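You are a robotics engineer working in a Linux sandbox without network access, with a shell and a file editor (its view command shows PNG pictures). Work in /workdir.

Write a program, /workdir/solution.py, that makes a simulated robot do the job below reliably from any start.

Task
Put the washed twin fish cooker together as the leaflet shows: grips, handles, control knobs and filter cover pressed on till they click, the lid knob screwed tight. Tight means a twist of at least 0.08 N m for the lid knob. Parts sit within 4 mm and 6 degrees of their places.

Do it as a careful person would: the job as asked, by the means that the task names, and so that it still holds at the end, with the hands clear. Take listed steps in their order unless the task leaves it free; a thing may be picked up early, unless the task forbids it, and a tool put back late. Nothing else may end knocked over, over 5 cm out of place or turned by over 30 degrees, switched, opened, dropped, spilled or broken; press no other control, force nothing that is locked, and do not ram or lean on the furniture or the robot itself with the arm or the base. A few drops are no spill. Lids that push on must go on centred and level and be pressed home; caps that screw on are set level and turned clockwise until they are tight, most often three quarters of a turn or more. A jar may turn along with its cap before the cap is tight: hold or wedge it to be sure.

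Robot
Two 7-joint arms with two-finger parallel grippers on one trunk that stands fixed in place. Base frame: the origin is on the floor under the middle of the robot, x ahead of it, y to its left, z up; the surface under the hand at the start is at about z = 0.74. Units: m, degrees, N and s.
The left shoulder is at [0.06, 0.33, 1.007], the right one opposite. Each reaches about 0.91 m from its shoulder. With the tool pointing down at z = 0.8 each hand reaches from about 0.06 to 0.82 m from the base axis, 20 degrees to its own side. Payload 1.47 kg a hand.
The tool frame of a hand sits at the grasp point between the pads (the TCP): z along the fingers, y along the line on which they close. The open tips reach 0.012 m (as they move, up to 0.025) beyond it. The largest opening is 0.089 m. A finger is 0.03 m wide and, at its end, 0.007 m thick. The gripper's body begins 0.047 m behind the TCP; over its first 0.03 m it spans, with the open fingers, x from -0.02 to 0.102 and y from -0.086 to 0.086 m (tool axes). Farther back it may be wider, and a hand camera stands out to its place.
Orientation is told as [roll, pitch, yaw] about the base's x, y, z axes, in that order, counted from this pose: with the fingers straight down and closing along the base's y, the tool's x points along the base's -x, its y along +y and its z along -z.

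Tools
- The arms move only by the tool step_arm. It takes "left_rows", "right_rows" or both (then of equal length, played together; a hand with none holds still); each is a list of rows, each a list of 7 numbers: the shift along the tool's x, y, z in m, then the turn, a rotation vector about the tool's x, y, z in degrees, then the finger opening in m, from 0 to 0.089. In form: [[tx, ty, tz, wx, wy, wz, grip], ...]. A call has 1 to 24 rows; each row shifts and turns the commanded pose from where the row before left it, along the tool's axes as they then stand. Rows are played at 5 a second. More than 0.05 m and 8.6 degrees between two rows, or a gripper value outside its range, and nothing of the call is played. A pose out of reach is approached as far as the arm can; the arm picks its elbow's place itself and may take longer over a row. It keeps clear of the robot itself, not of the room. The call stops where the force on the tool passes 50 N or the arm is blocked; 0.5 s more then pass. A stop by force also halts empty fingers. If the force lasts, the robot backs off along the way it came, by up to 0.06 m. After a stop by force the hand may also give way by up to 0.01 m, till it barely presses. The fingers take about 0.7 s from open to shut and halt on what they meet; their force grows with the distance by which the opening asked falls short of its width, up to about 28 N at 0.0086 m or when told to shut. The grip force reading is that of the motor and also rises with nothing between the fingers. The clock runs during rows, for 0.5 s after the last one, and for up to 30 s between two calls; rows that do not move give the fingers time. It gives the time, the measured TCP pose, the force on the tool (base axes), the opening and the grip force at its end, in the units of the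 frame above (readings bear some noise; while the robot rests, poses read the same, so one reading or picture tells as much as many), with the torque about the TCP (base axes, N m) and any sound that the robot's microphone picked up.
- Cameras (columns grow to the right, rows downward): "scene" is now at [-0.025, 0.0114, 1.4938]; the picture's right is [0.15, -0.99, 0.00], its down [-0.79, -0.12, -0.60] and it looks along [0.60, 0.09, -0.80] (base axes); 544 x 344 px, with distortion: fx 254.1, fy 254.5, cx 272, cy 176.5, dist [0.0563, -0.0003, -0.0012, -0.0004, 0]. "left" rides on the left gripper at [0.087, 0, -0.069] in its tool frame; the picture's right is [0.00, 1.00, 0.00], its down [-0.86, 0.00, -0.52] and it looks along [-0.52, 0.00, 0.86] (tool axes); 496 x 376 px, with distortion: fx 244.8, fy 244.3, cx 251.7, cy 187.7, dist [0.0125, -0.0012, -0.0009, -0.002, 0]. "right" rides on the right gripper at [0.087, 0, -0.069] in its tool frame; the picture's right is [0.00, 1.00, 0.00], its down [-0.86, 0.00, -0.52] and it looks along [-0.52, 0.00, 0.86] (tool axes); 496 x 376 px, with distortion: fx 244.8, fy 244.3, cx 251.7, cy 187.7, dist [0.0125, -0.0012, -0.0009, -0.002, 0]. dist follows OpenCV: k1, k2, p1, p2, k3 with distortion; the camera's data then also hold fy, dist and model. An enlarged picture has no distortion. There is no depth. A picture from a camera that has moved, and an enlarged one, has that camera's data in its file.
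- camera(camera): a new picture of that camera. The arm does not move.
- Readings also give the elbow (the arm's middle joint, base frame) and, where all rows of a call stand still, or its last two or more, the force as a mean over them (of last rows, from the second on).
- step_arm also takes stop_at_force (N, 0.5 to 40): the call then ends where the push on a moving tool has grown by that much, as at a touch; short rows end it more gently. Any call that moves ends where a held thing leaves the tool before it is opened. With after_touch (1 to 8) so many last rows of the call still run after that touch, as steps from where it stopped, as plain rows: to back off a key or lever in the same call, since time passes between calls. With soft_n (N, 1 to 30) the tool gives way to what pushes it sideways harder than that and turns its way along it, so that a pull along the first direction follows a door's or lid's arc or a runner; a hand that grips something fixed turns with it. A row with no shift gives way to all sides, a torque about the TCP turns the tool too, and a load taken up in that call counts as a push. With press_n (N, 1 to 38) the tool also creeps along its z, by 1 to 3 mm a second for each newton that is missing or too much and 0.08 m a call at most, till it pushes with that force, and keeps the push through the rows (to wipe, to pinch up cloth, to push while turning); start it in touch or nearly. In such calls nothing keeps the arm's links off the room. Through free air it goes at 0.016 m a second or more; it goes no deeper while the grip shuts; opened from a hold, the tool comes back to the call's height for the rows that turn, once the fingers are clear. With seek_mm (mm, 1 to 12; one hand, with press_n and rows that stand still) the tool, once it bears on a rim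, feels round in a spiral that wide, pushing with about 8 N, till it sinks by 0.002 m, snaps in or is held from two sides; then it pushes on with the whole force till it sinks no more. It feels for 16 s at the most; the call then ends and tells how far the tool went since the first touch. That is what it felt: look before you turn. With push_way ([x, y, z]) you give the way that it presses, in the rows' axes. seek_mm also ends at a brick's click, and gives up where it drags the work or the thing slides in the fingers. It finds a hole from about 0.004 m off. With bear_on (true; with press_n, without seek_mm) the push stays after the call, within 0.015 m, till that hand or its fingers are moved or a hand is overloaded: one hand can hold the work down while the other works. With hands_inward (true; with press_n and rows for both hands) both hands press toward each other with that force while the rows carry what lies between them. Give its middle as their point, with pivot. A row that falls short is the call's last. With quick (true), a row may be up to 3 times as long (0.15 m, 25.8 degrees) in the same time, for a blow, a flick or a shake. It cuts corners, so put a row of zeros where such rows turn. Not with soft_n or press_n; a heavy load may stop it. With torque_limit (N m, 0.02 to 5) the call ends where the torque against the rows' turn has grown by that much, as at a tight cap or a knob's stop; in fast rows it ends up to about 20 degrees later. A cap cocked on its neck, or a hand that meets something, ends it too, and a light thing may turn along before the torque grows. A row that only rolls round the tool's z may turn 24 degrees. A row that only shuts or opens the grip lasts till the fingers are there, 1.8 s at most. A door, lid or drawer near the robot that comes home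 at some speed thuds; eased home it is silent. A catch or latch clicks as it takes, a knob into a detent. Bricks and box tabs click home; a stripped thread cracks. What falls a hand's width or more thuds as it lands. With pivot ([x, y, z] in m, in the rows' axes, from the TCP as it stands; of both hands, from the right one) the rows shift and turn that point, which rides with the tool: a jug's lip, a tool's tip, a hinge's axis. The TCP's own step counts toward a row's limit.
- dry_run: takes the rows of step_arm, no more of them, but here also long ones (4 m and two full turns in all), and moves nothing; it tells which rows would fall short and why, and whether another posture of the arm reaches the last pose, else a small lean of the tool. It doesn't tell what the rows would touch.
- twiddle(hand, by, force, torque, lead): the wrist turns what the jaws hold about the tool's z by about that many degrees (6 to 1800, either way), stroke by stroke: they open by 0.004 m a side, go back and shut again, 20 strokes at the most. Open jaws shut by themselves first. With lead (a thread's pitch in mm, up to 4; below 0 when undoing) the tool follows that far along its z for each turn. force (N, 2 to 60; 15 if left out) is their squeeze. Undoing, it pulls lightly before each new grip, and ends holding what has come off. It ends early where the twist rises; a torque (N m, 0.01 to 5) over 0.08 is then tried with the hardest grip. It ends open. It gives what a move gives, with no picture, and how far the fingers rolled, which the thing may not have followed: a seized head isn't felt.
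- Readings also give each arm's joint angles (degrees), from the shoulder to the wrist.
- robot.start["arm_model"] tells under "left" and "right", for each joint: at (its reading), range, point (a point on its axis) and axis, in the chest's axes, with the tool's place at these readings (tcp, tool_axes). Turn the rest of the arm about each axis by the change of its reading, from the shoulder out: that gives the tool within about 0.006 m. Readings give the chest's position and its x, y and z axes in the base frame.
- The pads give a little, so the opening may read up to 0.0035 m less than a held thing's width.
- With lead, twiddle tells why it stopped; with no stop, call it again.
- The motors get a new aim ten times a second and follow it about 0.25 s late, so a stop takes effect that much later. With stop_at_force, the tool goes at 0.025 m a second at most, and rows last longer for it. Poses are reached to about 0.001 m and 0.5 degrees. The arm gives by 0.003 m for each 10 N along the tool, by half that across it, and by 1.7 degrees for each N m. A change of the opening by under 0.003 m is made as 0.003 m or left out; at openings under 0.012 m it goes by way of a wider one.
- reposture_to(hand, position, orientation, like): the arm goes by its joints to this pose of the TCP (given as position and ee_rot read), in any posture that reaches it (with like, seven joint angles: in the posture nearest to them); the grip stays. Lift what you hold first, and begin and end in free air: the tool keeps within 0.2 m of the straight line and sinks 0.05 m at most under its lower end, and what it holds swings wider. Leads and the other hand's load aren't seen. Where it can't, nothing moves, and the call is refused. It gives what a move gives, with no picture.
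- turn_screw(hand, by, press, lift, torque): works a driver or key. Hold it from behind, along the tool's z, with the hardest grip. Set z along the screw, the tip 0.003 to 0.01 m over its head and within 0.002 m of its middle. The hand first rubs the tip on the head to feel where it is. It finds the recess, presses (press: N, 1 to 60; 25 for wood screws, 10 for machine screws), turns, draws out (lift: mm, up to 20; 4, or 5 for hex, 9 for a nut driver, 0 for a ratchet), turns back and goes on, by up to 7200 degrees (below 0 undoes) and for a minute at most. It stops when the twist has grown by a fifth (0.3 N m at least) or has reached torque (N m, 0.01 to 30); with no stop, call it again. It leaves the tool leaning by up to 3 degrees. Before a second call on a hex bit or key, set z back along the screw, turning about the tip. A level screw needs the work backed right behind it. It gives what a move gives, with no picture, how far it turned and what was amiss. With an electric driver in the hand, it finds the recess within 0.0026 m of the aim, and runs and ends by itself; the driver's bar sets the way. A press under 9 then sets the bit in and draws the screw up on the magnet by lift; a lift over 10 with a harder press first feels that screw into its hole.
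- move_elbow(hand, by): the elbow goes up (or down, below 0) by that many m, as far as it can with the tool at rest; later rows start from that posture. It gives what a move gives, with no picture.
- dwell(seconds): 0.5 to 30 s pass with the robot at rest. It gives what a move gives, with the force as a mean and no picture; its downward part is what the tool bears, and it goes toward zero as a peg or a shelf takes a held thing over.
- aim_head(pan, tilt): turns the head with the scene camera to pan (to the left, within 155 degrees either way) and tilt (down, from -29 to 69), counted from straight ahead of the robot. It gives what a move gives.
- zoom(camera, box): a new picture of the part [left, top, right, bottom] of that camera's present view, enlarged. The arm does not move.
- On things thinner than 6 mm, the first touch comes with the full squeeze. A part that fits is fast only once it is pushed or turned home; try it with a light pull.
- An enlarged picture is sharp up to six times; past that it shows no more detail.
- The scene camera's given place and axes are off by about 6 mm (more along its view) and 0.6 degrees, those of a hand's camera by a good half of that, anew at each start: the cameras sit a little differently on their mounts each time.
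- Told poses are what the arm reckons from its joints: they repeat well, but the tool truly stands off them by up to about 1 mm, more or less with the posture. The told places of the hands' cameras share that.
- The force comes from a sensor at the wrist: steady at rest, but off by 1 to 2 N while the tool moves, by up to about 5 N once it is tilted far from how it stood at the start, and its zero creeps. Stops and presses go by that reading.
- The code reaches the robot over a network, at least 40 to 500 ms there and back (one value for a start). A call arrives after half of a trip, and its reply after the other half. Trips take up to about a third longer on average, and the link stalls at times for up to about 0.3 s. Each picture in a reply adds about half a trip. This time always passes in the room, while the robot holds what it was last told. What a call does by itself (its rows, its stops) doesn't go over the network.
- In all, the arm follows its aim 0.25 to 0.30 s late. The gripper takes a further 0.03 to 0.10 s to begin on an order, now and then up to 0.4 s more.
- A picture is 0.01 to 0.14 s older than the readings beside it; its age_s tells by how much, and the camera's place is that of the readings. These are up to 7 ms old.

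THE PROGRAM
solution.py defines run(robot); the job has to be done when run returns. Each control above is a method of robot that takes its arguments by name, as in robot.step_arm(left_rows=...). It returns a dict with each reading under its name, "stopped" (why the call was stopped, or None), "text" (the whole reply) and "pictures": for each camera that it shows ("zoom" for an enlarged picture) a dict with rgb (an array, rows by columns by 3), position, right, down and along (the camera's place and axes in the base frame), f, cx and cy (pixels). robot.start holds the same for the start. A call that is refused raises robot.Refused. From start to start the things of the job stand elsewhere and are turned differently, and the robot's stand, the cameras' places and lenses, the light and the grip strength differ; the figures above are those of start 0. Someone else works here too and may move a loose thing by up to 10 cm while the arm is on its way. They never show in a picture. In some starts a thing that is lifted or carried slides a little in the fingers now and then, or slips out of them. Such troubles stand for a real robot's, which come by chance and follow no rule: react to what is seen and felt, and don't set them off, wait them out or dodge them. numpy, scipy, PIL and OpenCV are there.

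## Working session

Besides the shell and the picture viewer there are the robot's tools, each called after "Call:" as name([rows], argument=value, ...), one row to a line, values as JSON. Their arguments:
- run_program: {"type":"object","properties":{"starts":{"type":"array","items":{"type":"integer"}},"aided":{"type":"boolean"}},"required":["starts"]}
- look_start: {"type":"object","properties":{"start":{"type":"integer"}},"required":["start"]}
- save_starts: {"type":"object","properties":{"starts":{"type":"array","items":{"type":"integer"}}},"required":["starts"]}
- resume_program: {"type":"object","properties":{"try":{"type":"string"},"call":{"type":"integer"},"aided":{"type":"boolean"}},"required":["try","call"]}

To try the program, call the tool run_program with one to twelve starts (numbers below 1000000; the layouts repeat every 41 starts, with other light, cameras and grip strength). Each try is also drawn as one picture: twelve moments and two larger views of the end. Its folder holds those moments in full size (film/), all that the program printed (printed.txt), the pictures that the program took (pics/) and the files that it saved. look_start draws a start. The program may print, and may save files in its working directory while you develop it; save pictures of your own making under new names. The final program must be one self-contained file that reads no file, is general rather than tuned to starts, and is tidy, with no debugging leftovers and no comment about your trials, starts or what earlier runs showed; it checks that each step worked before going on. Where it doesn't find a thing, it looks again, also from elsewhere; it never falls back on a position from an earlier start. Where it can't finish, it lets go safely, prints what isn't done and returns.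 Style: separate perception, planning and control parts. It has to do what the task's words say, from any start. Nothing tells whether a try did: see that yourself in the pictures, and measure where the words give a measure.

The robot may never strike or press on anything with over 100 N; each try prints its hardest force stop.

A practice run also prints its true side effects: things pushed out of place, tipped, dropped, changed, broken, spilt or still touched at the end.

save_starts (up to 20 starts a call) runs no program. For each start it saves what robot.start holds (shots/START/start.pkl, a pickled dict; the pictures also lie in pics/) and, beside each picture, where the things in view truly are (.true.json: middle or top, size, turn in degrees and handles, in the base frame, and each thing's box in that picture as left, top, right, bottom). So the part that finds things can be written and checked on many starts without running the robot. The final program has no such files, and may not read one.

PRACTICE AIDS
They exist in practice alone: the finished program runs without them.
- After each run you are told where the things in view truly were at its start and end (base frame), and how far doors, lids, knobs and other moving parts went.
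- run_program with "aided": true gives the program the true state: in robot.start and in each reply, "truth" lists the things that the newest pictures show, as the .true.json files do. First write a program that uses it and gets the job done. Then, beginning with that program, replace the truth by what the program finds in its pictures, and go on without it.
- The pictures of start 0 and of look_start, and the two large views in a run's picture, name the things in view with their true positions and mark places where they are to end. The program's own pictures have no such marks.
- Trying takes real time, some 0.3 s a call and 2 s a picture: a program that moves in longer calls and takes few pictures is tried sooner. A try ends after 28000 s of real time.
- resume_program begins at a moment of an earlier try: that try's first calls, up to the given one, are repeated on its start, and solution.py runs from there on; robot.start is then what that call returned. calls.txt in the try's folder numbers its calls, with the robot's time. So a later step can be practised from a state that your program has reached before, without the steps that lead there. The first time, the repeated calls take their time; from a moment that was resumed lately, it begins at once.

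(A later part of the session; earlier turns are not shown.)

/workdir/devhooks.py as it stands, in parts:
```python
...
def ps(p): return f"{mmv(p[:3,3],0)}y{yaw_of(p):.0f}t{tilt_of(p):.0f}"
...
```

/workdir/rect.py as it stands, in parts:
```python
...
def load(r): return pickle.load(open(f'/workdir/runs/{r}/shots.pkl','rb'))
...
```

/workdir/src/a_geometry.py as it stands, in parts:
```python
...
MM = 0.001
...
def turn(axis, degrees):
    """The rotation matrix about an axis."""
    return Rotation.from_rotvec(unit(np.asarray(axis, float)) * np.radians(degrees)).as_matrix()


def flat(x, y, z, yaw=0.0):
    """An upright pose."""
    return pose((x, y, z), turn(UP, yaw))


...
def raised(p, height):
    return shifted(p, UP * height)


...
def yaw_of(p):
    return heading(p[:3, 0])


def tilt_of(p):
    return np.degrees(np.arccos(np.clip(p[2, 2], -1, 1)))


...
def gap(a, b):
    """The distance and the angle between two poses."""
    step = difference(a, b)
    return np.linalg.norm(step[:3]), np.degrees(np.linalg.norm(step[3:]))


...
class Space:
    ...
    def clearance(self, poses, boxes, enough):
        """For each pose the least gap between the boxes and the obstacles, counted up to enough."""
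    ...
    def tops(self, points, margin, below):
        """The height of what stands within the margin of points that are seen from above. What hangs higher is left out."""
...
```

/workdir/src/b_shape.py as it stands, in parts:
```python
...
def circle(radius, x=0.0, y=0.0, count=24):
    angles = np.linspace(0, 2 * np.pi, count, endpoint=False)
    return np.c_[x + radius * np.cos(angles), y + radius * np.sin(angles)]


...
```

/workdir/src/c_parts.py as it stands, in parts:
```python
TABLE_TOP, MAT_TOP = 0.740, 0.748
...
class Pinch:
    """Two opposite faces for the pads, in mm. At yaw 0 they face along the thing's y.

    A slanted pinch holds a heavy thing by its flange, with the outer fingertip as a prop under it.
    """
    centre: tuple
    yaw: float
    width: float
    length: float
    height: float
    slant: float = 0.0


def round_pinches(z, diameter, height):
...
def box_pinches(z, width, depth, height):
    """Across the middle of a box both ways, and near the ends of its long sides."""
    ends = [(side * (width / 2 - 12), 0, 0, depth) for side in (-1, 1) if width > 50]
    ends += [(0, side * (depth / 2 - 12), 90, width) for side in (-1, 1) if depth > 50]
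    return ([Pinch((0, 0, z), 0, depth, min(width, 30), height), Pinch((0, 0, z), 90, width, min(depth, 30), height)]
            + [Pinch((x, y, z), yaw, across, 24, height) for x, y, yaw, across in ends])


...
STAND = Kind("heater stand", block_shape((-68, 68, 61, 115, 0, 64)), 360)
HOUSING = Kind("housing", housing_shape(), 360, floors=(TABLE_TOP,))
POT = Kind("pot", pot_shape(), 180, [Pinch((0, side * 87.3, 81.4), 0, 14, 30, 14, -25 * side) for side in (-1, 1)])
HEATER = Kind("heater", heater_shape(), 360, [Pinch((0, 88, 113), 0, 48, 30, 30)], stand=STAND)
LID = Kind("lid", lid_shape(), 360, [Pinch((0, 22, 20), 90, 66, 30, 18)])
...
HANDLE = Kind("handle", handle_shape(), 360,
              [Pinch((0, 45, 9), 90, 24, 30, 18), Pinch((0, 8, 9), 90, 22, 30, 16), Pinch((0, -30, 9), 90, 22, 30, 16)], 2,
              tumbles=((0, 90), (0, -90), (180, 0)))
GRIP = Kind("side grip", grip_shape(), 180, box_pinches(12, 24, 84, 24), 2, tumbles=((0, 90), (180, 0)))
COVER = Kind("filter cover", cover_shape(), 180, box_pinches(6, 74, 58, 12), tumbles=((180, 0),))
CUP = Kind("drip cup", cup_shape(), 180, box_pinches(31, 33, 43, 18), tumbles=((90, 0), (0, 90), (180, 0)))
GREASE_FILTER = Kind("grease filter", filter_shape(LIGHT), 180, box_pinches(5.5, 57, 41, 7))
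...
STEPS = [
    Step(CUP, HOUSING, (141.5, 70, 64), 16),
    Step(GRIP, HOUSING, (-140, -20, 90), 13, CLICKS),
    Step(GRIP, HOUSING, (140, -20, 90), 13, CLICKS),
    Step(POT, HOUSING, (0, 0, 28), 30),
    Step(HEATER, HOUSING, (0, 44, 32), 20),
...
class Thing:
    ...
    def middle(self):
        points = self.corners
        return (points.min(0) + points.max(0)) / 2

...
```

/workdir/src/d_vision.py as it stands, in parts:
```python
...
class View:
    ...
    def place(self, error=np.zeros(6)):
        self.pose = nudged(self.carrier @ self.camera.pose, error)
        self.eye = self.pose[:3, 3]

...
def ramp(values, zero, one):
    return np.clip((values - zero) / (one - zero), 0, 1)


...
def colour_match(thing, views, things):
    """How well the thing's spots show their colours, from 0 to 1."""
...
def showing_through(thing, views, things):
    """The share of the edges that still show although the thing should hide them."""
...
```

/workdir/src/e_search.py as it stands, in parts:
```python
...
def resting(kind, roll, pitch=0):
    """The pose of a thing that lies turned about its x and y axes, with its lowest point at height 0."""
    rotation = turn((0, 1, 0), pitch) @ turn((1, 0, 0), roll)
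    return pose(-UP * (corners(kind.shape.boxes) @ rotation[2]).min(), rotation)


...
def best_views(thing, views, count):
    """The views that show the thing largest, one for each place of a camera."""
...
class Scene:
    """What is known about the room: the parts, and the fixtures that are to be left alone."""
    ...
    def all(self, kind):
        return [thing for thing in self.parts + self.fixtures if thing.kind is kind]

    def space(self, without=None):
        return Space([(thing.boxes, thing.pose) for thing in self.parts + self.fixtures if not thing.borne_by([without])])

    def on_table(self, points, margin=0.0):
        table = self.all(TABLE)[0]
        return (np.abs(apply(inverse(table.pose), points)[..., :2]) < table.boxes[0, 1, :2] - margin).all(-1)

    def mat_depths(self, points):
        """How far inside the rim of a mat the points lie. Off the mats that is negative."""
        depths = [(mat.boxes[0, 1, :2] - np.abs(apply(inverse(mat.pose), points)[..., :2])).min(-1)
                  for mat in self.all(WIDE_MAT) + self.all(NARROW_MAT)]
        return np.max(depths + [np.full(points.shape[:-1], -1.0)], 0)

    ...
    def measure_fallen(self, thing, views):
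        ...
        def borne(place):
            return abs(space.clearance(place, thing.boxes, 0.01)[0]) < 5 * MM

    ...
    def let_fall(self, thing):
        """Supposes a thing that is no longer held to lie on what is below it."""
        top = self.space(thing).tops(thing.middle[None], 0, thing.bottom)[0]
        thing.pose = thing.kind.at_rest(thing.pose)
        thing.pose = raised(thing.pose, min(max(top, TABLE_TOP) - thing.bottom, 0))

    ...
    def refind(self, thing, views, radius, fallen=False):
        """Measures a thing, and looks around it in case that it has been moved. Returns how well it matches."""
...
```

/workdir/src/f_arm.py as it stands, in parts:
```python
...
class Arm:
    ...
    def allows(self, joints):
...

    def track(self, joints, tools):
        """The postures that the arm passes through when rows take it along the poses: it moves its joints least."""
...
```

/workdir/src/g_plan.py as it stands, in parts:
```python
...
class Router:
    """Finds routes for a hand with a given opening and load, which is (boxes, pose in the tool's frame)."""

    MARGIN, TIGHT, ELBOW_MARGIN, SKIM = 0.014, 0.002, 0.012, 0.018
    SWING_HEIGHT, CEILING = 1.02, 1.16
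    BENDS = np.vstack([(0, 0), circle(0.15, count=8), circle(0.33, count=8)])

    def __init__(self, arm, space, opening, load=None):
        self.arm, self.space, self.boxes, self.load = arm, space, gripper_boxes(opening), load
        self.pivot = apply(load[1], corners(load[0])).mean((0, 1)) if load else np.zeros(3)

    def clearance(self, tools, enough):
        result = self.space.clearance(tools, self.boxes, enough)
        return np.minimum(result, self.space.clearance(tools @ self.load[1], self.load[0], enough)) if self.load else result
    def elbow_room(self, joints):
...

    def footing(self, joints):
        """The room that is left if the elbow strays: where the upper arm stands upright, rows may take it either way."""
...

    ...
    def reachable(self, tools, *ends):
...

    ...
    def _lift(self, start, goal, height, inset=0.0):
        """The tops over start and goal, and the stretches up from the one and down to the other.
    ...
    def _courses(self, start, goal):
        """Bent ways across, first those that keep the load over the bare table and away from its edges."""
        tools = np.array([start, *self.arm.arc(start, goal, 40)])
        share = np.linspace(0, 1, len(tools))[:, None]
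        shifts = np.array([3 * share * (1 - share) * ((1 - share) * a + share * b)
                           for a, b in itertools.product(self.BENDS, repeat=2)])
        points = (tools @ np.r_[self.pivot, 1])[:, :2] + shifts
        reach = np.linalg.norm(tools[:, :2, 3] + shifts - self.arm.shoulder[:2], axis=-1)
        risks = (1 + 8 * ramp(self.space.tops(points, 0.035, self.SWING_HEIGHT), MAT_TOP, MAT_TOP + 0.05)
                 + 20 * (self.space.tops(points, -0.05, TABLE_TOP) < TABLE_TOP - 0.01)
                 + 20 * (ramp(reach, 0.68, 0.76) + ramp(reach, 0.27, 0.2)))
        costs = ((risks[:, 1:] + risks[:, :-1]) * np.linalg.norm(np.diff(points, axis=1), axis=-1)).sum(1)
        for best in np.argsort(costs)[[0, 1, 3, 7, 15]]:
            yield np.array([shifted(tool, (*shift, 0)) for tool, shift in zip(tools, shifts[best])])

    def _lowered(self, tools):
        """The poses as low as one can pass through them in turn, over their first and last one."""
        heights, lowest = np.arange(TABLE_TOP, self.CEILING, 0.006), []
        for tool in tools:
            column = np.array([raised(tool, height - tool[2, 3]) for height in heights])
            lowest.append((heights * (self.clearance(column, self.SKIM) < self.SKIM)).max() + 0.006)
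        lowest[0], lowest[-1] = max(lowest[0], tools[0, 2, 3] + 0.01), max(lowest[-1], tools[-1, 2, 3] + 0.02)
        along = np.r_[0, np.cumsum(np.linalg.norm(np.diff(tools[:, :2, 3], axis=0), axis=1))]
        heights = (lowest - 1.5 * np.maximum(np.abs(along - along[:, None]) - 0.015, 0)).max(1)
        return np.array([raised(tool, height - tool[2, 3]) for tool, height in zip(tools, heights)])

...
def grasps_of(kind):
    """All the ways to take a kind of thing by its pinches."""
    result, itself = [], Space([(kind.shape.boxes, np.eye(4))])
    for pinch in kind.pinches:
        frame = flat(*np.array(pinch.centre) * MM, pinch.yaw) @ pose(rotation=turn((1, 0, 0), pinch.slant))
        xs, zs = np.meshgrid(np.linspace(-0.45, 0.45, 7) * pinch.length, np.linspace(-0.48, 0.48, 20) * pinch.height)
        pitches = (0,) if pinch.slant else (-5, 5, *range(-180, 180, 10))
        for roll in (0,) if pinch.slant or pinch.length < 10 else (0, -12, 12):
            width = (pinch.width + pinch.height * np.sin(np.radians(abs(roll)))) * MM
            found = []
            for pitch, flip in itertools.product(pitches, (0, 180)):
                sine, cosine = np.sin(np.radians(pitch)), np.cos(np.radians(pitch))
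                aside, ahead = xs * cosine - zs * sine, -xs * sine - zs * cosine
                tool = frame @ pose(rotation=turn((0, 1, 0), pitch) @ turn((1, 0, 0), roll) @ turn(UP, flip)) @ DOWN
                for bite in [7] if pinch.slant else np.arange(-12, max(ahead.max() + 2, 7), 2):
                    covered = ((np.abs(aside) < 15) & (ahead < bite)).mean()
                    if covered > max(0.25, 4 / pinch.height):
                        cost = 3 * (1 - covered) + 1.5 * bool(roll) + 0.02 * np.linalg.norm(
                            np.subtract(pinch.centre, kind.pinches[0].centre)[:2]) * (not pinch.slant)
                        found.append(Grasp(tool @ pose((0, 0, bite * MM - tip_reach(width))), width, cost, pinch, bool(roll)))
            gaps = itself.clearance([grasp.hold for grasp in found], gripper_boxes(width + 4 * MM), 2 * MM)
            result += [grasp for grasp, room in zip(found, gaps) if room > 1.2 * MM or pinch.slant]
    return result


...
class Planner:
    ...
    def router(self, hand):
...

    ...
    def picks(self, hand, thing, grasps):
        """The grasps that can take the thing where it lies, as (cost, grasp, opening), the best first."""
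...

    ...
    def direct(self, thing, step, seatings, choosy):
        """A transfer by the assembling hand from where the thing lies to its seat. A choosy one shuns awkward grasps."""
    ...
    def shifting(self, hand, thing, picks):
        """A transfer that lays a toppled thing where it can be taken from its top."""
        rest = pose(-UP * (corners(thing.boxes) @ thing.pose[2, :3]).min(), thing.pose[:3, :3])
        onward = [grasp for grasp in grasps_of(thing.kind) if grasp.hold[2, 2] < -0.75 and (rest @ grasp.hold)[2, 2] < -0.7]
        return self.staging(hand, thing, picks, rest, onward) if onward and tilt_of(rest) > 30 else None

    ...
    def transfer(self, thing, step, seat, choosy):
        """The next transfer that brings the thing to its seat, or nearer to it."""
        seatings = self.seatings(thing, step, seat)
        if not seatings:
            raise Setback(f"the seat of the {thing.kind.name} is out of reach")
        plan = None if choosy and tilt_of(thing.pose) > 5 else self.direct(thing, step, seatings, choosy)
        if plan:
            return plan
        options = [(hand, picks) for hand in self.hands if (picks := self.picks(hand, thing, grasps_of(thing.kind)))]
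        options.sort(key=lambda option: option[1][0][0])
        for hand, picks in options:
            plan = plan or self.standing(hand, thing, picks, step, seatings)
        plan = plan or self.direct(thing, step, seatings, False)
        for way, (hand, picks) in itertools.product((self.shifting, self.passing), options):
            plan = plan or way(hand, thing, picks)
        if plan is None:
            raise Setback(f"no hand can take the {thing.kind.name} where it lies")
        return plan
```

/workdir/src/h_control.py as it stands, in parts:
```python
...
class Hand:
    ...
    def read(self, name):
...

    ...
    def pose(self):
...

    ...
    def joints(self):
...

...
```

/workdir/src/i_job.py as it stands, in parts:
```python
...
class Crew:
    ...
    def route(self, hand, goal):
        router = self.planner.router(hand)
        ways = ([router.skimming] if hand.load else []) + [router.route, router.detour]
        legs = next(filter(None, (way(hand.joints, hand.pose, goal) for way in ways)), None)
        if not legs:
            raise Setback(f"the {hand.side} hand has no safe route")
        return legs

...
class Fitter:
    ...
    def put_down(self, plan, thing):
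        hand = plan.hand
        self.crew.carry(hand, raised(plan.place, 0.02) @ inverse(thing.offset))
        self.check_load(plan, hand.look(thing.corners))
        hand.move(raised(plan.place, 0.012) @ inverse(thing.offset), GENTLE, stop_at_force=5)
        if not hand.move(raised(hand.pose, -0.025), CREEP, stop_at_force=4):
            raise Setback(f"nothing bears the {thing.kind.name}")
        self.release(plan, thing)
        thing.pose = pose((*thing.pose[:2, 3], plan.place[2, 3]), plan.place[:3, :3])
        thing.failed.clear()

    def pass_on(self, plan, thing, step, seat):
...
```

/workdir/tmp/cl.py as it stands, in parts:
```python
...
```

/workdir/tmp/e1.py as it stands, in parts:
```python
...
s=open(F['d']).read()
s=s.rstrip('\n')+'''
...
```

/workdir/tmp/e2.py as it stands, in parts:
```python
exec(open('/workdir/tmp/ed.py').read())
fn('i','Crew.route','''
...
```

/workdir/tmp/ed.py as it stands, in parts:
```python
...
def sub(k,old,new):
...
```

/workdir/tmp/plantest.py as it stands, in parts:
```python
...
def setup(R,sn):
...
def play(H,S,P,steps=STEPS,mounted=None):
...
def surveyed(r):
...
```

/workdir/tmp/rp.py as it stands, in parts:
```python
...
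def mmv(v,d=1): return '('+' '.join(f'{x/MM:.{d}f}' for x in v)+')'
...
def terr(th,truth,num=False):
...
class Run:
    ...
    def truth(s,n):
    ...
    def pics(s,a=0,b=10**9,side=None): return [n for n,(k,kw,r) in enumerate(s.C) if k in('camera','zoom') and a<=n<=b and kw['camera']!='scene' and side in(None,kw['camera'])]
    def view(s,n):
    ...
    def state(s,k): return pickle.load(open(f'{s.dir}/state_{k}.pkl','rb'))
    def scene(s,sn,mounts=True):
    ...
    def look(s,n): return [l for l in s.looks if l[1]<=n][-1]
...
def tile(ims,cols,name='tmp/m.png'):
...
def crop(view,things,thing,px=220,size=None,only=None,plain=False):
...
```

View /workdir/tmp/m.png

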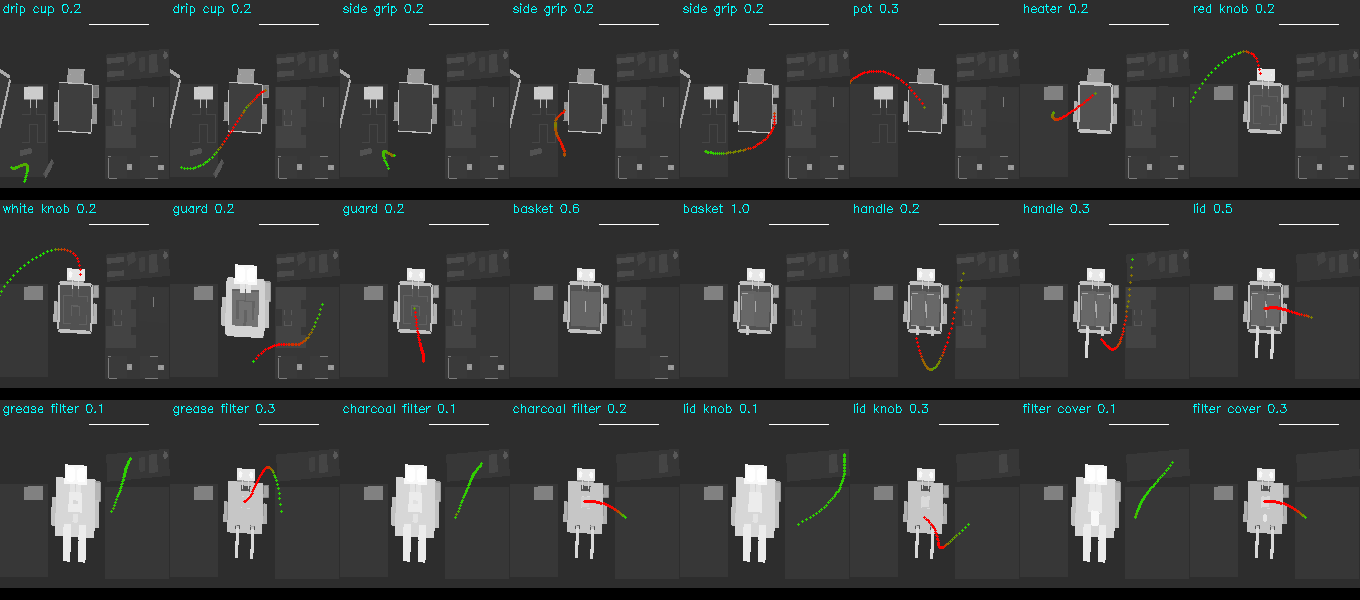

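```bash
cd /workdir && cat > tmp/e3.py <<'E'
exec(open('/workdir/tmp/ed.py').read())
sub('g','circle(0.15, count=8), circle(0.33, count=8)])','circle(0.15, count=8), circle(0.32, count=8), circle(0.55, count=8)])')
sub('g','''        risks = (1 + 8 * ramp(self.space.tops(points, 0.035, self.SWING_HEIGHT), MAT_TOP, MAT_TOP + 0.05)
                 + 20 * (self.space.tops(points, -0.05, TABLE_TOP) < TABLE_TOP - 0.01)
                 + 20 * (ramp(reach, 0.68, 0.76) + ramp(reach, 0.27, 0.2)))
''','''        below, about_it = (self.space.tops(points, margin, self.SWING_HEIGHT) - MAT_TOP for margin in (0.025, 0.1))
        risks = (1 + 8 * ramp(below, 0, 0.08) + 3 * ramp(about_it, 0.05, 0.15)
                 + 20 * (self.space.tops(points, -0.05, TABLE_TOP) < TABLE_TOP - 0.01)
                 + 20 * (ramp(reach, 0.68, 0.76) + ramp(reach, 0.26, 0.19)))
''')
sub('g','[[0, 1, 3, 7, 15]]','[[0, 1, 3, 7, 15, 31]]')
E
python tmp/e3.py; cd tmp; cat dr.py | head -30; python dr.py $(cd ../runs; ls -d 029_* 030_*) 2>&1 | cut -c1-150 | head -40
```

```text
"""python dr.py RUN.. : drops"""
from rp import *
for r in sys.argv[1:]:
    R=Run(r); step=''; g=None
    for l in open(R.dir+'/trace.txt'):
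        if ' STEP ' in l and ' real' in l: step=l.split(None,4)[4].split(' real')[0]
        if 'gripped' in l: g=int(l.split()[0])
        if 'SETBACK' in l and ('left the tool' in l or 'slipped' in l):
            n=int(l.split()[0]); side='right' if 'right hand' in l else 'left'
            a,b=R.readings(g),R.readings(n); name=TN.get(step,step)
            end=None
            for k in R.pics(n,n+25):
                c=[t for t in R.truth(k) if t['name']==name]
                if c: end=min(c,key=lambda t:np.linalg.norm(np.array(t['centre'][:2])-b[side+'_position'][:2])); break
            print(r[-7:],n,step,side,'from',mmv(np.array(a[side+'_position']),0),'at',mmv(np.array(b[side+'_position']),0),f"dt {b['clock']-a['clock']:.1f}",'->',end and (mmv(np.array(end['centre']),0),end['yaw'],end['tilt']))
start43 830 charcoal filter left from (470 621 1157) at (502 -50 790) dt 93.1 -> ('(500 -51 752)', 0.0, 0)
start44 88 side grip left from (267 406 778) at (334 306 828) dt 4.4 -> ('(336 295 752)', -99.0, 0)
start44 419 guard left from (300 200 797) at (300 201 892) dt 2.0 -> ('(299 200 770)', -91.0, 0)
start44 717 charcoal filter left from (501 -49 779) at (501 -48 946) dt 3.6 -> ('(438 -55 752)', 60.0, 180)
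start44 771 lid knob right from (698 -438 783) at (697 -438 1053) dt 3.3 -> None
start44 824 lid knob right from (696 -426 782) at (696 -427 1014) dt 3.0 -> ('(720 -410 754)', 25.0, 180)
start48 676 charcoal filter left from (475 -76 779) at (505 -13 946) dt 4.0 -> ('(509 26 752)', -11.0, 180)
start49 181 heater left from (571 500 870) at (570 501 980) dt 1.9 -> ('(481 499 817)', -90.0, 0)
start50 524 basket left from (310 -210 844) at (317 -104 877) dt 241.3 -> ('(302 -55 795)', 0.0, 0)
start44 305 guard left from (302 201 798) at (301 201 950) dt 2.4 -> ('(300 199 770)', -90.0, 0)
start52 192 red knob left from (269 908 778) at (269 908 964) dt 2.8 -> ('(490 2400 15)', -129.0, 84)
start53 635 filter cover left from (450 -101 768) at (599 148 934) dt 7.5 -> None
start55 244 guard right from (529 -356 806) at (528 -357 960) dt 2.6 -> ('(531 -357 778)', -132.0, 0)
start55 631 filter cover right from (761 -277 770) at (633 -151 790) dt 3.9 -> None
start56 56 drip cup left from (262 722 794) at (262 722 872) dt 1.7 -> ('(262 721 768)', -74.0, 0)
start56 359 handle left from (717 33 778) at (715 34 921) dt 2.2 -> ('(717 31 757)', 12.0, 0)
start56 437 grease filter left from (524 -0 777) at (568 276 944) dt 6.6 -> ('(568 266 892)', 77.0, 29)
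start58 145 heater left from (613 468 871) at (613 469 979) dt 1.8 -> ('(537 463 817)', -81.0, 0)
start59 159 side grip left from (284 436 776) at (329 403 792) dt 4.5 -> ('(326 401 772)', -150.0, 8)
start59 393 basket left from (281 -321 836) at (279 -316 1028) dt 2.8 -> ('(321 -404 795)', 29.0, 0)
start59 416 basket right from (346 -438 840) at (377 -300 860) dt 4.1 -> ('(337 -291 795)', 59.0, 0)
start59 462 handle left from (662 31 776) at (662 31 903) dt 2.4 -> ('(664 11 757)', -2.0, 0)
start59 729 filter cover right from (691 -278 770) at (474 -76 789) dt 5.0 -> ('(496 -89 754)', 0.0, 0)
start60 171 heater left from (575 551 870) at (575 551 991) dt 2.2 -> ('(511 550 817)', -82.0, 0)
start60 487 grease filter left from (525 0 777) at (528 256 943) dt 7.2 -> ('(525 236 895)', -83.0, 0)
```

```bash
cd /workdir && cat > tmp/e4.py <<'E'
exec(open('/workdir/tmp/ed.py').read())
sub('i','ways = ([router.skimming] if hand.load else [])','ways = ([router.skimming] if hand.load and not hand.load.kind.stand else [])')
sub('c','30, 30)], stand=STAND)','30, 30)], tumbles=((-38, 0),), stand=STAND)')
sub('g','''        plan = None if choosy and tilt_of(thing.pose) > 5 else self.direct(thing, step, seatings, choosy)
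''','''        choosy = choosy and not thing.kind.stand
        plan = None if choosy and tilt_of(thing.pose) > 5 else self.direct(thing, step, seatings, choosy)
''')
E
python tmp/e4.py; cd tmp; (python plantest.py 030_start51 030_start52 030_start53 030_start55 030_start56 > p1.txt &  python plantest.py 030_start57 030_start58 030_start59 030_start60 030_start44 030_start47 > p2.txt; wait); cat p1.txt p2.txt | sed 's/+NOSKIM/!/g'
```

```text
51 ls+l rs!+l ls!+l l l l ls!+l ls49+l l l! l rs+l l rs+l rs+l rs+l rs!+l
52 l ls!+l l l l l l l l l! l l l rs+l rs+l+DETOUR rs+l+DETOUR rs+l
53 l l l l l l l rs+l l! rs+l rs+l rs+l l rs+l rs+l rs+l rs+l
55 l l l l l ls+l l rs+l l l! l ls+l l rs+l rs+l rs!+l+DETOUR rs+l
56 l l l l l l l l l l! l l l rs+l rs+l rp!!+l rs+l
57 l l ls!+l l l l ls!+l rs+l l l! ls+l ls+l l rs+l rs+l+DETOUR rs+l+DETOUR rs+l
58 l l l l l l l rs+l l! rs+l rs+l rs+l l rs+l rs+l rs+l rs+l
59 l l FAIL no hand can ta l l l l rs!+l l l! l l l rs+l rs+l rs+l+DETOUR rs+l
60 l ls!+l l l l ls+l l rs+l l l! l l l rs+l rs+l rs+l+DETOUR rs+l
44 l ls+l ls!+l l l ls!+l l rs+l l l! l l l rs+l rs+l rp!!+l rs+l
47 l l l l l l l rs+l l l! l rs+l l rs+l rs+l rp30!!+l rs+l
```

```bash
cd /workdir/tmp && cat > d1.py <<'E'
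from plantest import *
old=Router.skimming
def sk(self,joints,start,goal):
    r=old(self,joints,start,goal)
    if not r and np.linalg.norm((start-goal)[:2,3])>0.06:
        print('fail',ps(start),ps(goal),'j7',joints[6].round())
        for course in list(self._courses(start,goal))[:3]:
            across=self._lowered(course); up,down=self._lift(start,goal,across[0,2,3])[1],self._lift(start,goal,across[-1,2,3])[2]
            q=joints; out=[]
            for tools,m in [up,(self.reachable(across,start,goal),self.MARGIN/2),down]:
                P=self.arm.track(q,tools); out.append(f"clr {self.clearance(tools,0.02).min()/MM:.0f}/{m/MM:.0f} ok {self.arm.allows(P).all():d} elb {self.elbow_room(P).min()/MM:.0f} foot {self.footing(P)/MM:.0f} arr {gap(self.arm.tools(P[-1])[0],tools[-1])[0]/MM:.0f}"); q=P[-1]
            print('   ',across[:,2,3].max().round(2),' | '.join(out))
        r2=self.route(joints,start,goal); print('    route swing',r2 and [l.swing for l in r2])
    return r
Router.skimming=sk
for r in sys.argv[1:]:
    R,H,S,P=surveyed(r); play(H,S,P)
E
python d1.py 030_start56 030_start55
```

```text
fail (289 -312 836)y90t180 (474 228 891)y-1t180 j7 161.0
    1.16 clr -28/-0 ok 1 elb -28 foot 140 arr 0 | clr -31/7 ok 1 elb -34 foot 39 arr 0 | clr 3/2 ok 1 elb 135 foot 43 arr 0
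    1.16 clr -28/-0 ok 1 elb -28 foot 140 arr 0 | clr -28/7 ok 1 elb -28 foot 37 arr 0 | clr 3/2 ok 1 elb 134 foot 45 arr 0
    1.16 clr -28/-0 ok 1 elb -28 foot 140 arr 0 | clr -28/7 ok 1 elb -30 foot 37 arr 0 | clr 3/2 ok 1 elb 134 foot 44 arr 0
    route swing [False, False, False]
fail (804 -377 782)y-1t170 (478 -14 1077)y-5t90 j7 -11.0
    1.16 clr 15/0 ok 1 elb 25 foot 35 arr 0 | clr -28/7 ok 1 elb -55 foot -107 arr 0 | clr 20/2 ok 1 elb 35 foot -85 arr 0
    1.16 clr 15/0 ok 1 elb 25 foot 35 arr 0 | clr 2/7 ok 1 elb -31 foot -103 arr 0 | clr 20/2 ok 1 elb 33 foot -87 arr 0
    1.16 clr 15/0 ok 1 elb 25 foot 35 arr 0 | clr -80/7 ok 1 elb -100 foot -114 arr 0 | clr 20/2 ok 1 elb 36 foot -84 arr 0
    route swing [False, True, True, False]
fail (331 -316 837)y90t180 (498 209 892)y2t180 j7 157.0
    1.16 clr -13/0 ok 1 elb -8 foot 138 arr 0 | clr -13/7 ok 1 elb -24 foot 37 arr 0 | clr 3/2 ok 1 elb 135 foot 43 arr 0
    1.16 clr -13/0 ok 1 elb -8 foot 138 arr 0 | clr -13/7 ok 1 elb -18 foot 40 arr 0 | clr 3/2 ok 1 elb 136 foot 43 arr 0
    1.16 clr -13/0 ok 1 elb -8 foot 138 arr 0 | clr -13/7 ok 1 elb -14 foot 37 arr 0 | clr 3/2 ok 1 elb 136 foot 43 arr 0
    route swing [False, False, False]
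fail (706 -412 778)y101t156 (304 -100 797)y180t110 j7 -150.0
    0.83 clr 8/1 ok 1 elb 41 foot 137 arr 0 | clr 18/7 ok 0 elb 7 foot 85 arr 0 | clr 20/2 ok 0 elb 7 foot 85 arr 0
    0.82 clr 8/1 ok 1 elb 41 foot 137 arr 0 | clr 18/7 ok 0 elb 19 foot 108 arr 0 | clr 20/2 ok 0 elb 19 foot 108 arr 0
    0.84 clr 8/1 ok 1 elb 41 foot 137 arr 0 | clr 18/7 ok 1 elb 11 foot 131 arr 0 | clr 20/2 ok 1 elb 38 foot 135 arr 0
    route swing [False, True, False]
```

```bash
cd /workdir && cat > tmp/e5.py <<'E'
exec(open('/workdir/tmp/ed.py').read())
sub('g','''            lowest.append((heights * (self.clearance(column, self.SKIM) < self.SKIM)).max() + 0.006)
''','''            lowest.append(np.where(self.clearance(column, self.SKIM) < self.SKIM, self.CEILING, heights).min())
''')
sub('g','np.arange(TABLE_TOP, self.CEILING, 0.006), []','np.arange(TABLE_TOP, self.CEILING, 0.005), []')
E
python tmp/e5.py; cd tmp; python d1.py 030_start56 | head -3; cat > h1.py <<'E'
"""hunt offline: RUN first last kindname : uses pictures in that call range"""
from rp import *
R=Run(sys.argv[1]); a,b=map(int,sys.argv[2:4]); name=sys.argv[4]
sn=R.look(a)[3]; S=R.scene(sn); views=[R.view(n) for n in R.pics(a,b)]
print([(v.n,v.side[0],v.whole,mmv(v.eye,0)) for v in views])
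th=[t for t in S.parts if t.kind.name==name and t.base is None][0]
if len(sys.argv)>5: th.pose=flat(*[float(x)*MM for x in sys.argv[5:8]],yaw_of(th.pose))
S.let_fall(th); print('guess',ps(th.pose))
old=Scene.measure_fallen
def mf(self,t,v):
    p=t.pose; s=old(self,t,v); print(f'   {s:.2f}',ps(p),'->',ps(t.pose),f'thru {showing_through(t,v,self.parts):.2f} col {colour_match(t,v,self.parts):.2f}'); return s
Scene.measure_fallen=mf
t=time.time(); s=S.refind(th,views,0.16,True); truth=sum([R.truth(v.n) for v in views],[])
print(f'{s:.2f}',ps(th.pose),terr(th,truth),f'{time.time()-t:.0f}s')
tile([crop(v,S.parts,th,300) for v in best_views(th,views,4)],4)
E
python tr.py 030_start56 437 470 | cut -c1-130 | head -20; python cl.py 030_start56 437 462 | cut -c1-100 | grep -i "camera\|zoom"
```

```text
fail (804 -377 782)y-1t170 (478 -14 1077)y-5t90 j7 -11.0
    1.16 clr 15/0 ok 1 elb 25 foot 35 arr 0 | clr -28/7 ok 1 elb -55 foot -107 arr 0 | clr 20/2 ok 1 elb 35 foot -85 arr 0
    1.16 clr 15/0 ok 1 elb 25 foot 35 arr 0 | clr 2/7 ok 1 elb -31 foot -103 arr 0 | clr 20/2 ok 1 elb 33 foot -87 arr 0
437  > (567.7 276.3 943.9) F [0, -.1, -.1] w 1.5 ['the held thing left the tool; the commanded pose is now the measured one']
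437 SETBACK the left hand was the held thing left the tool; the commanded pose is now the measured one
441  gauge housing .65 (.1 0 0)[0 0 -.1]ERR(1 -2 1)y0t0/0
441  gauge pot .69 (0 0 0)[0 0 -.2]ERR(0 -1 0)y0t0/0 due (.3 0 0)[0 0 -.3]
441  gauge guard .00 (0 0 0)[0 0 0]ERR(1 -1 0)y0t0/0 due (-.5 1.6 0)[0 0 0]
441  gauge basket .43 (.2 .1 0)[0 0 0]ERR(1 -1 0)y0t0/0 due (-.4 .1 0)[0 0 .1]
441  gauge basket .50 (.1 -.2 0)[0 0 .1]ERR(1 -1 0)y0t0/0 due (.6 -.2 0)[0 0 0]
441  gauge lid .86 (.2 0 0)[0 0 .1]ERR(0 -1 -1)y0t0/0 due (.2 .8 0)[0 0 -.3]
446  measure grease filter .41 (569 279 916)y-91t13 (1.0 2.6 .6)[-.8 12.9 .9] ERR(2 13 28)y12t13/29
451  measure grease filter .26 (572 280 918)y-91t9 (3.7 .8 2.0)[2.4 -4.3 .3] ERR(5 14 30)y12t9/29
451  measure grease filter .48 (605 509 748)y5t0 (-.8 -3.4 2.8)[12.0 5.2 3.3] ERR(37 243 -140)y-72t0/29
451  plan left FINAL hold (0 0 26)y90t180 tilt 0 open 79/57 to (568 279 889)y-91t0 .3s
456  measure grease filter .39 (609 516 748)y4t0 (3.9 7.1 0)[0 0 -.9] ERR(41 250 -140)y-73t0/29
456  measure grease filter .45 (616 525 748)y94t0 (-.2 .7 .6)[-.8 0 -.3] ERR(48 259 -140)y17t0/29
456 SETBACK no hand can take the grease filter where it lies
459  gauge housing .63 (.2 .3 0)[0 0 0]ERR(1 -1 1)y0t0/0
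459  gauge pot .62 (0 0 0)[0 0 0]ERR(1 0 0)y0t0/0 due (.2 -.1 0)[0 0 -.3]
459  gauge guard .00 (0 0 0)[0 0 0]ERR(1 -1 0)y0t0/0 due (-.5 1.6 0)[0 0 0]
459  gauge basket .66 (-.1 .1 0)[0 0 0]ERR(1 0 0)y0t0/0 due (-.5 .1 0)[0 0 .1]
459  gauge basket .71 (0 0 0)[0 0 -.1]ERR(1 0 0)y0t0/0 due (.6 -.1 0)[0 0 -.2]
441 camera
445 camera
446 zoom
450 camera
451 zoom
455 camera
456 zoom
459 camera
461 camera
462 zoom
```

```bash
cd /workdir/tmp; python h1.py 030_start56 441 451 "grease filter" 568 276 940 2>&1 | cut -c1-200; cp m.png m1.png; python tr.py 030_start60 487 505 'SETB|measure' | cut -c1-120 | head -3;  python h1.py 030_start60 489 501 "grease filter" 528 256 940 2>&1 | cut -c1-200; cp m.png m2.png;  python h1.py 030_start53 637 650 "filter cover" 599 148 925 2>&1 | cut -c1-200; python - <<'E'
import cv2,numpy as np
cv2.imwrite('m.png',np.vstack([cv2.imread(f) for f in ('m1.png','m2.png','m.png')]))
E
```

```text
[(441, 'l', True, '(522 273 1160)'), (445, 'l', True, '(567 277 1130)'), (446, 'l', False, '(567 277 1130)'), (450, 'l', True, '(520 284 1131)'), (451, 'l', False, '(520 284 1131)')]
guess (568 276 872)y-92t0
   0.00 (568 276 872)y-92t0 -> (574 279 880)y-103t34 thru 0.21 col 0.78
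   0.75 (568 266 884)y76t0 -> (570 264 886)y76t33 thru 0.05 col 0.97
   0.76 (568 266 892)y76t0 -> (570 264 885)y76t33 thru 0.05 col 0.97
   0.61 (565 269 900)y85t0 -> (570 267 892)y78t33 thru 0.12 col 0.95
   0.00 (571 263 852)y76t0 -> (571 263 852)y76t0 thru 0.00 col 0.50
   0.29 (568 281 900)y85t0 -> (567 282 898)y88t16 thru 0.27 col 0.75
   0.28 (568 281 892)y85t0 -> (568 283 895)y89t13 thru 0.28 col 0.75
0.76 (570 264 885)y-104t33 ERR(1.3 0.3 -3.1)y-1.3t33/29 3s
487  > (527.7 256.0 943.0) F [.4, .1, .5] w 0 ['the held thing left the tool; the commanded pose is now the measured one
487 SETBACK the left hand was the held thing left the tool; the commanded pose is now the measured one
496  measure grease filter .24 (525 263 909)y-94t2 (-2.1 7.2 -5.7)[1.8 -1.7 -.9] ERR(0 27 18)y-11t2/0
[(491, 'l', True, '(481 257 1160)'), (495, 'l', True, '(527 256 1131)'), (496, 'l', False, '(527 256 1131)'), (500, 'l', True, '(567 192 1129)'), (501, 'l', False, '(567 192 1129)')]
guess (528 256 872)y-0t0
   0.00 (528 256 872)y-0t0 -> (527 256 867)y-3t13 thru 0.22 col 0.85
   0.75 (524 238 900)y93t0 -> (526 236 891)y97t6 thru 0.02 col 0.95
   0.76 (527 235 892)y93t0 -> (526 236 890)y97t1 thru 0.02 col 0.95
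   0.76 (527 235 884)y101t0 -> (526 236 890)y97t1 thru 0.02 col 0.95
   0.26 (335 40 748)y0t0 -> (332 41 749)y-1t2 thru 0.00 col 0.99
   0.22 (335 469 748)y0t0 -> (334 469 748)y0t4 thru 0.00 col 0.89
   0.29 (359 40 748)y0t0 -> (357 40 751)y-0t22 thru 0.00 col 0.99
0.76 (526 236 890)y-83t1 ERR(0.7 0.3 -0.1)y0.3t1/0 3s
[(639, 'l', True, '(555 153 1160)'), (643, 'l', True, '(598 147 1130)'), (644, 'l', False, '(598 147 1130)'), (646, 'l', True, '(724 253 1130)'), (647, 'l', False, '(724 253 1130)')]
guess (599 148 889)y-0t0
   0.04 (599 148 889)y-0t0 -> (600 148 891)y-0t3 thru 0.24 col 0.69
   0.00 (592 119 884)y63t0 -> (591 119 883)y63t18 thru 0.03 col 0.98
   0.00 (592 119 892)y63t0 -> (591 119 883)y63t18 thru 0.03 col 0.98
   0.00 (592 113 852)y63t0 -> (592 113 852)y63t0 thru 0.00 col 0.50
   0.00 (592 110 844)y63t0 -> (592 110 844)y63t0 thru 0.00 col 0.50
   0.00 (589 104 836)y63t0 -> (589 104 836)y63t0 thru 0.00 col 0.50
   0.75 (592 122 900)y63t0 -> (591 118 887)y63t19 thru 0.03 col 0.98
   0.00 (592 119 896)y63t180 -> (589 116 894)y63t162 thru 0.04 col 0.95
   0.00 (592 119 904)y63t180 -> (589 116 894)y63t162 thru 0.04 col 0.95
   0.00 (592 122 912)y63t180 -> (589 116 894)y63t162 thru 0.04 col 0.95
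   0.00 (592 113 864)y57t180 -> (592 113 864)y57t180 thru 0.00 col 0.50
   0.00 (586 101 856)y152t180 -> (586 101 856)y152t180 thru 0.00 col 0.50
   0.00 (601 158 864)y88t180 -> (601 158 864)y88t180 thru 0.00 col 0.50
0.75 (591 118 887)y63t19  7s
```

View /workdir/tmp/m.png

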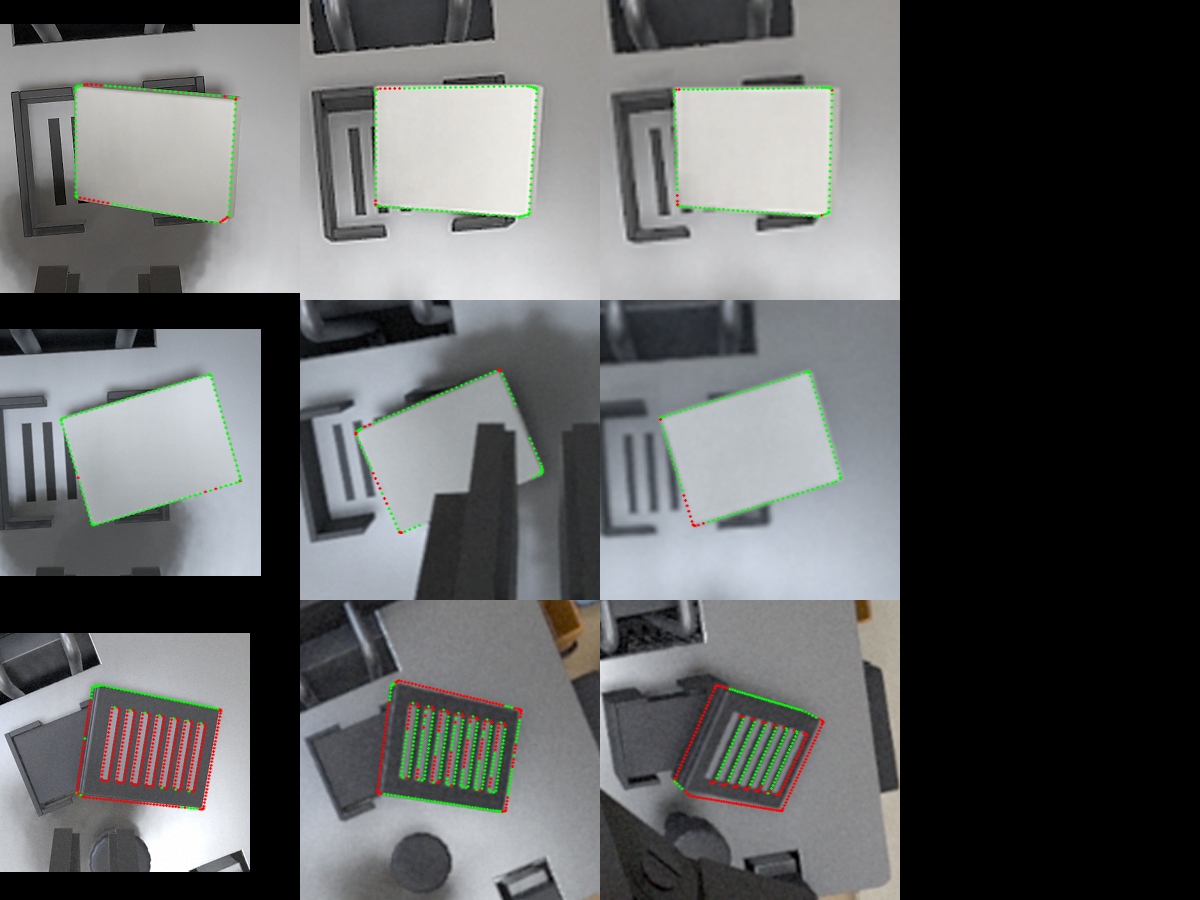

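```bash
cd /workdir && cat > tmp/e6.py <<'E'
exec(open('/workdir/tmp/ed.py').read())
sub('e','return abs(space.clearance(place, thing.boxes, 0.01)[0]) < 5 * MM','return -9 * MM < space.clearance(place, thing.boxes, 0.01)[0] < 5 * MM')
E
python tmp/e6.py; cd tmp; cat >> h1.py <<'E'
import plantest as PT
H,S2,P=PT.setup(R,sn); P.scene=S
step=[s for s in STEPS if s.part is th.kind][0]; base=S.all(step.base)[0]
for h in H: print(h.side,[(round(c,1),round(180-tilt_of(th.pose@g.hold)),g.pinch.centre,g.pinch.yaw,round(o*1000)) for c,g,o in P.picks(h,th,grasps_of(th.kind))[:4]])
try: p=P.transfer(th,step,base.pose@pose(np.array(step.seat)*MM),True); print(p.hand.side,p.final,ps(p.place))
except Setback as e: print(e)
E
for a in "030_start56 441 451 grease+filter 568 276 940" "030_start60 489 501 grease+filter 528 256 940" "030_start53 637 650 filter+cover 599 148 925"; do set -- $a; python h1.py $1 $2 $3 "${4/+/ }" $5 $6 $7 | tail -4 | cut -c1-230; done
```

```text
0.75 (570 264 885)y-104t32 ERR(1.3 0.3 -3.2)y-1.2t32/29 3s
left [(np.float64(2.4), 1, (16.5, 0, 5.5), 0, 64), (np.float64(2.4), 1, (16.5, 0, 5.5), 0, 64), (np.float64(2.7), 10, (16.5, 0, 5.5), 0, 64), (np.float64(2.7), 10, (16.5, 0, 5.5), 0, 64)]
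right []
left False (350 175 758)y-104t32
0.76 (526 236 890)y-83t1 ERR(0.7 0.3 -0.1)y0.3t1/0 3s
left [(np.float64(0.0), 1, (0, 0, 5.5), 90, 79), (np.float64(0.0), 1, (0, 0, 5.5), 90, 79), (np.float64(0.0), 5, (0, 0, 5.5), 90, 79), (np.float64(0.0), 6, (0, 0, 5.5), 90, 79)]
right []
left True (526 263 889)y-96t0
0.85 (591 119 883)y63t18  6s
left [(np.float64(1.0), 3, (0, 0, 6), 0, 63), (np.float64(1.0), 3, (0, 0, 6), 0, 63), (np.float64(1.0), 3, (0, 0, 6), 0, 63), (np.float64(1.0), 3, (0, 0, 6), 0, 63)]
right []
left False (375 25 740)y30t0
```

```bash
cd /workdir && cat > tmp/e7.py <<'E'
exec(open('/workdir/tmp/ed.py').read())
sub('g','if onward and tilt_of(rest) > 30 else None','if onward and tilt_of(rest) > 5 else None')
sub('g','"""A transfer that lays a toppled thing where it can be taken from its top."""','"""A transfer that lays a leaning or toppled thing down as it is, where it can be taken from its top."""')
sub('i','''plan.place[:3, :3])
        thing.failed.clear()''','''plan.place[:3, :3])
        self.scene.let_fall(thing)
        thing.failed.clear()''')
sub('c','''    """Two opposite faces for the pads, in mm. At yaw 0 they face along the thing's y.
''','''    """Two opposite faces for the pads, in mm. At yaw 0 they face along the thing's y, at roll 90 along its z.
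''')
sub('c','''    slant: float = 0.0
''','''    slant: float = 0.0
    roll: float = 0.0
''')
sub('g','turn((1, 0, 0), pinch.slant))','turn((1, 0, 0), pinch.slant + pinch.roll))')
sub('c','''              [Pinch((0, 45, 9), 90, 24, 30, 18), Pinch((0, 8, 9), 90, 22, 30, 16), Pinch((0, -30, 9), 90, 22, 30, 16)], 2,
              tumbles''','''              [Pinch((0, 45, 9), 90, 24, 30, 18), Pinch((0, 8, 9), 90, 22, 30, 16), Pinch((0, -30, 9), 90, 22, 30, 16),
               Pinch((0, -30, 9), 90, 15.5, 30, 22, roll=90)], 2, tumbles''')
sub('c','''box_pinches(12, 24, 84, 24), 2, tumbles''','''box_pinches(12, 24, 84, 24) + [Pinch((0, y, 12), 90, 24, 24, 23, roll=90) for y in (-30, 30)],
            2, tumbles''')
sub('c','box_pinches(31, 33, 43, 18), tumbles','box_pinches(31, 33, 43, 18) + box_pinches(9, 33, 43, 18), tumbles')
E
python tmp/e7.py; cd tmp; cat > t2.py <<'E'
"""tumble planning test: RUN"""
from plantest import *
r=sys.argv[1]; rng=np.random.default_rng(int(r[-2:]))
R=Run(r)
for k in (0,1,4,5,10,16):
    step=STEPS[k]
    for att in step.part.tumbles:
        sn=R.state(k); H,S,P=setup(R,sn); al=S.parts+S.fixtures; mounted=[al[i] for i in sn['mounted']]
        th=min((t for t in S.all(step.part) if t not in mounted),key=lambda t:np.linalg.norm(t.middle-H[0].arm.shoulder))
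        for o in S.all(step.part):
            if o is not th and o not in mounted: S.parts.remove(o)
        sp=S.space(th); c=S.all(HOUSING)[0].middle
        for _ in range(2000):
            xy=c[:2]+rng.uniform(-.3,.3,2); p=flat(*xy,0,rng.uniform(0,360))@resting(th.kind,*att)
            th.pose=raised(p,0.74+0.008*(S.mat_depths(np.r_[xy,0])>0))
            if sp.clearance(raised(th.pose,0.03),th.boxes,0.03)[0]>0.021 and S.on_table(th.middle,0.04) and sp.tops(th.middle[None],0.01,1)[0]<0.75: break
        t=time.time(); a=ps(th.pose); print(step.part.name,att,a,play(H,S,P,[step],mounted),flush=True)
E
(python t2.py 030_start54 > p1.txt 2>&1 & python t2.py 030_start57 > p2.txt 2>&1; wait); cat p1.txt p2.txt | sed 's/+NOSKIM/!/g'
```

```text
drip cup (90, 0) (803 188 761)y-104t90 ['ls+l']
drip cup (0, 90) (370 301 756)y-115t90 ['ls39!+l']
drip cup (180, 0) (262 168 779)y-133t180 ['rp!+l']
side grip (0, 90) (298 230 751)y-5t90 ['rp!+FAIL stand']
side grip (180, 0) (761 485 763)y7t180 ['lp+DETOUR+FAIL stand']
heater (-38, 0) (367 455 767)y148t38 ['l42']
red knob (90, 0) (756 421 754)y-152t90 ['ls59+l']
red knob (180, 0) (248 337 757)y58t180 ['lp+l']
handle (0, 90) (292 -82 760)y171t90 ['lp+l']
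handle (0, -90) (295 89 752)y64t90 ['lp!+l']
handle (180, 0) (696 450 758)y-21t180 ['lp+l']
filter cover (180, 0) (324 32 752)y-90t180 ['lp+FAIL stand']
drip cup (90, 0) (911 522 761)y-162t90 ['FAIL no hand can ta']
drip cup (0, 90) (820 521 756)y-148t90 ['ls+l']
drip cup (180, 0) (882 460 779)y-90t180 ['lp!+l']
side grip (0, 90) (384 408 751)y-8t90 ['lp!!+l']
side grip (180, 0) (440 318 763)y56t180 ['lp!+l']
heater (-38, 0) (807 458 759)y-57t38 ['FAIL no hand can ta']
red knob (90, 0) (392 397 754)y-125t90 ['ls49!+l']
red knob (180, 0) (368 421 757)y-110t180 ['FAIL no hand can ta']
handle (0, 90) (819 490 752)y113t90 ['lp!!+l']
handle (0, -90) (399 208 752)y-46t90 ['lp!+l']
handle (180, 0) (740 405 758)y-104t180 ['lp+l']
filter cover (180, 0) (349 416 752)y172t180 ['lp!!+l']
```

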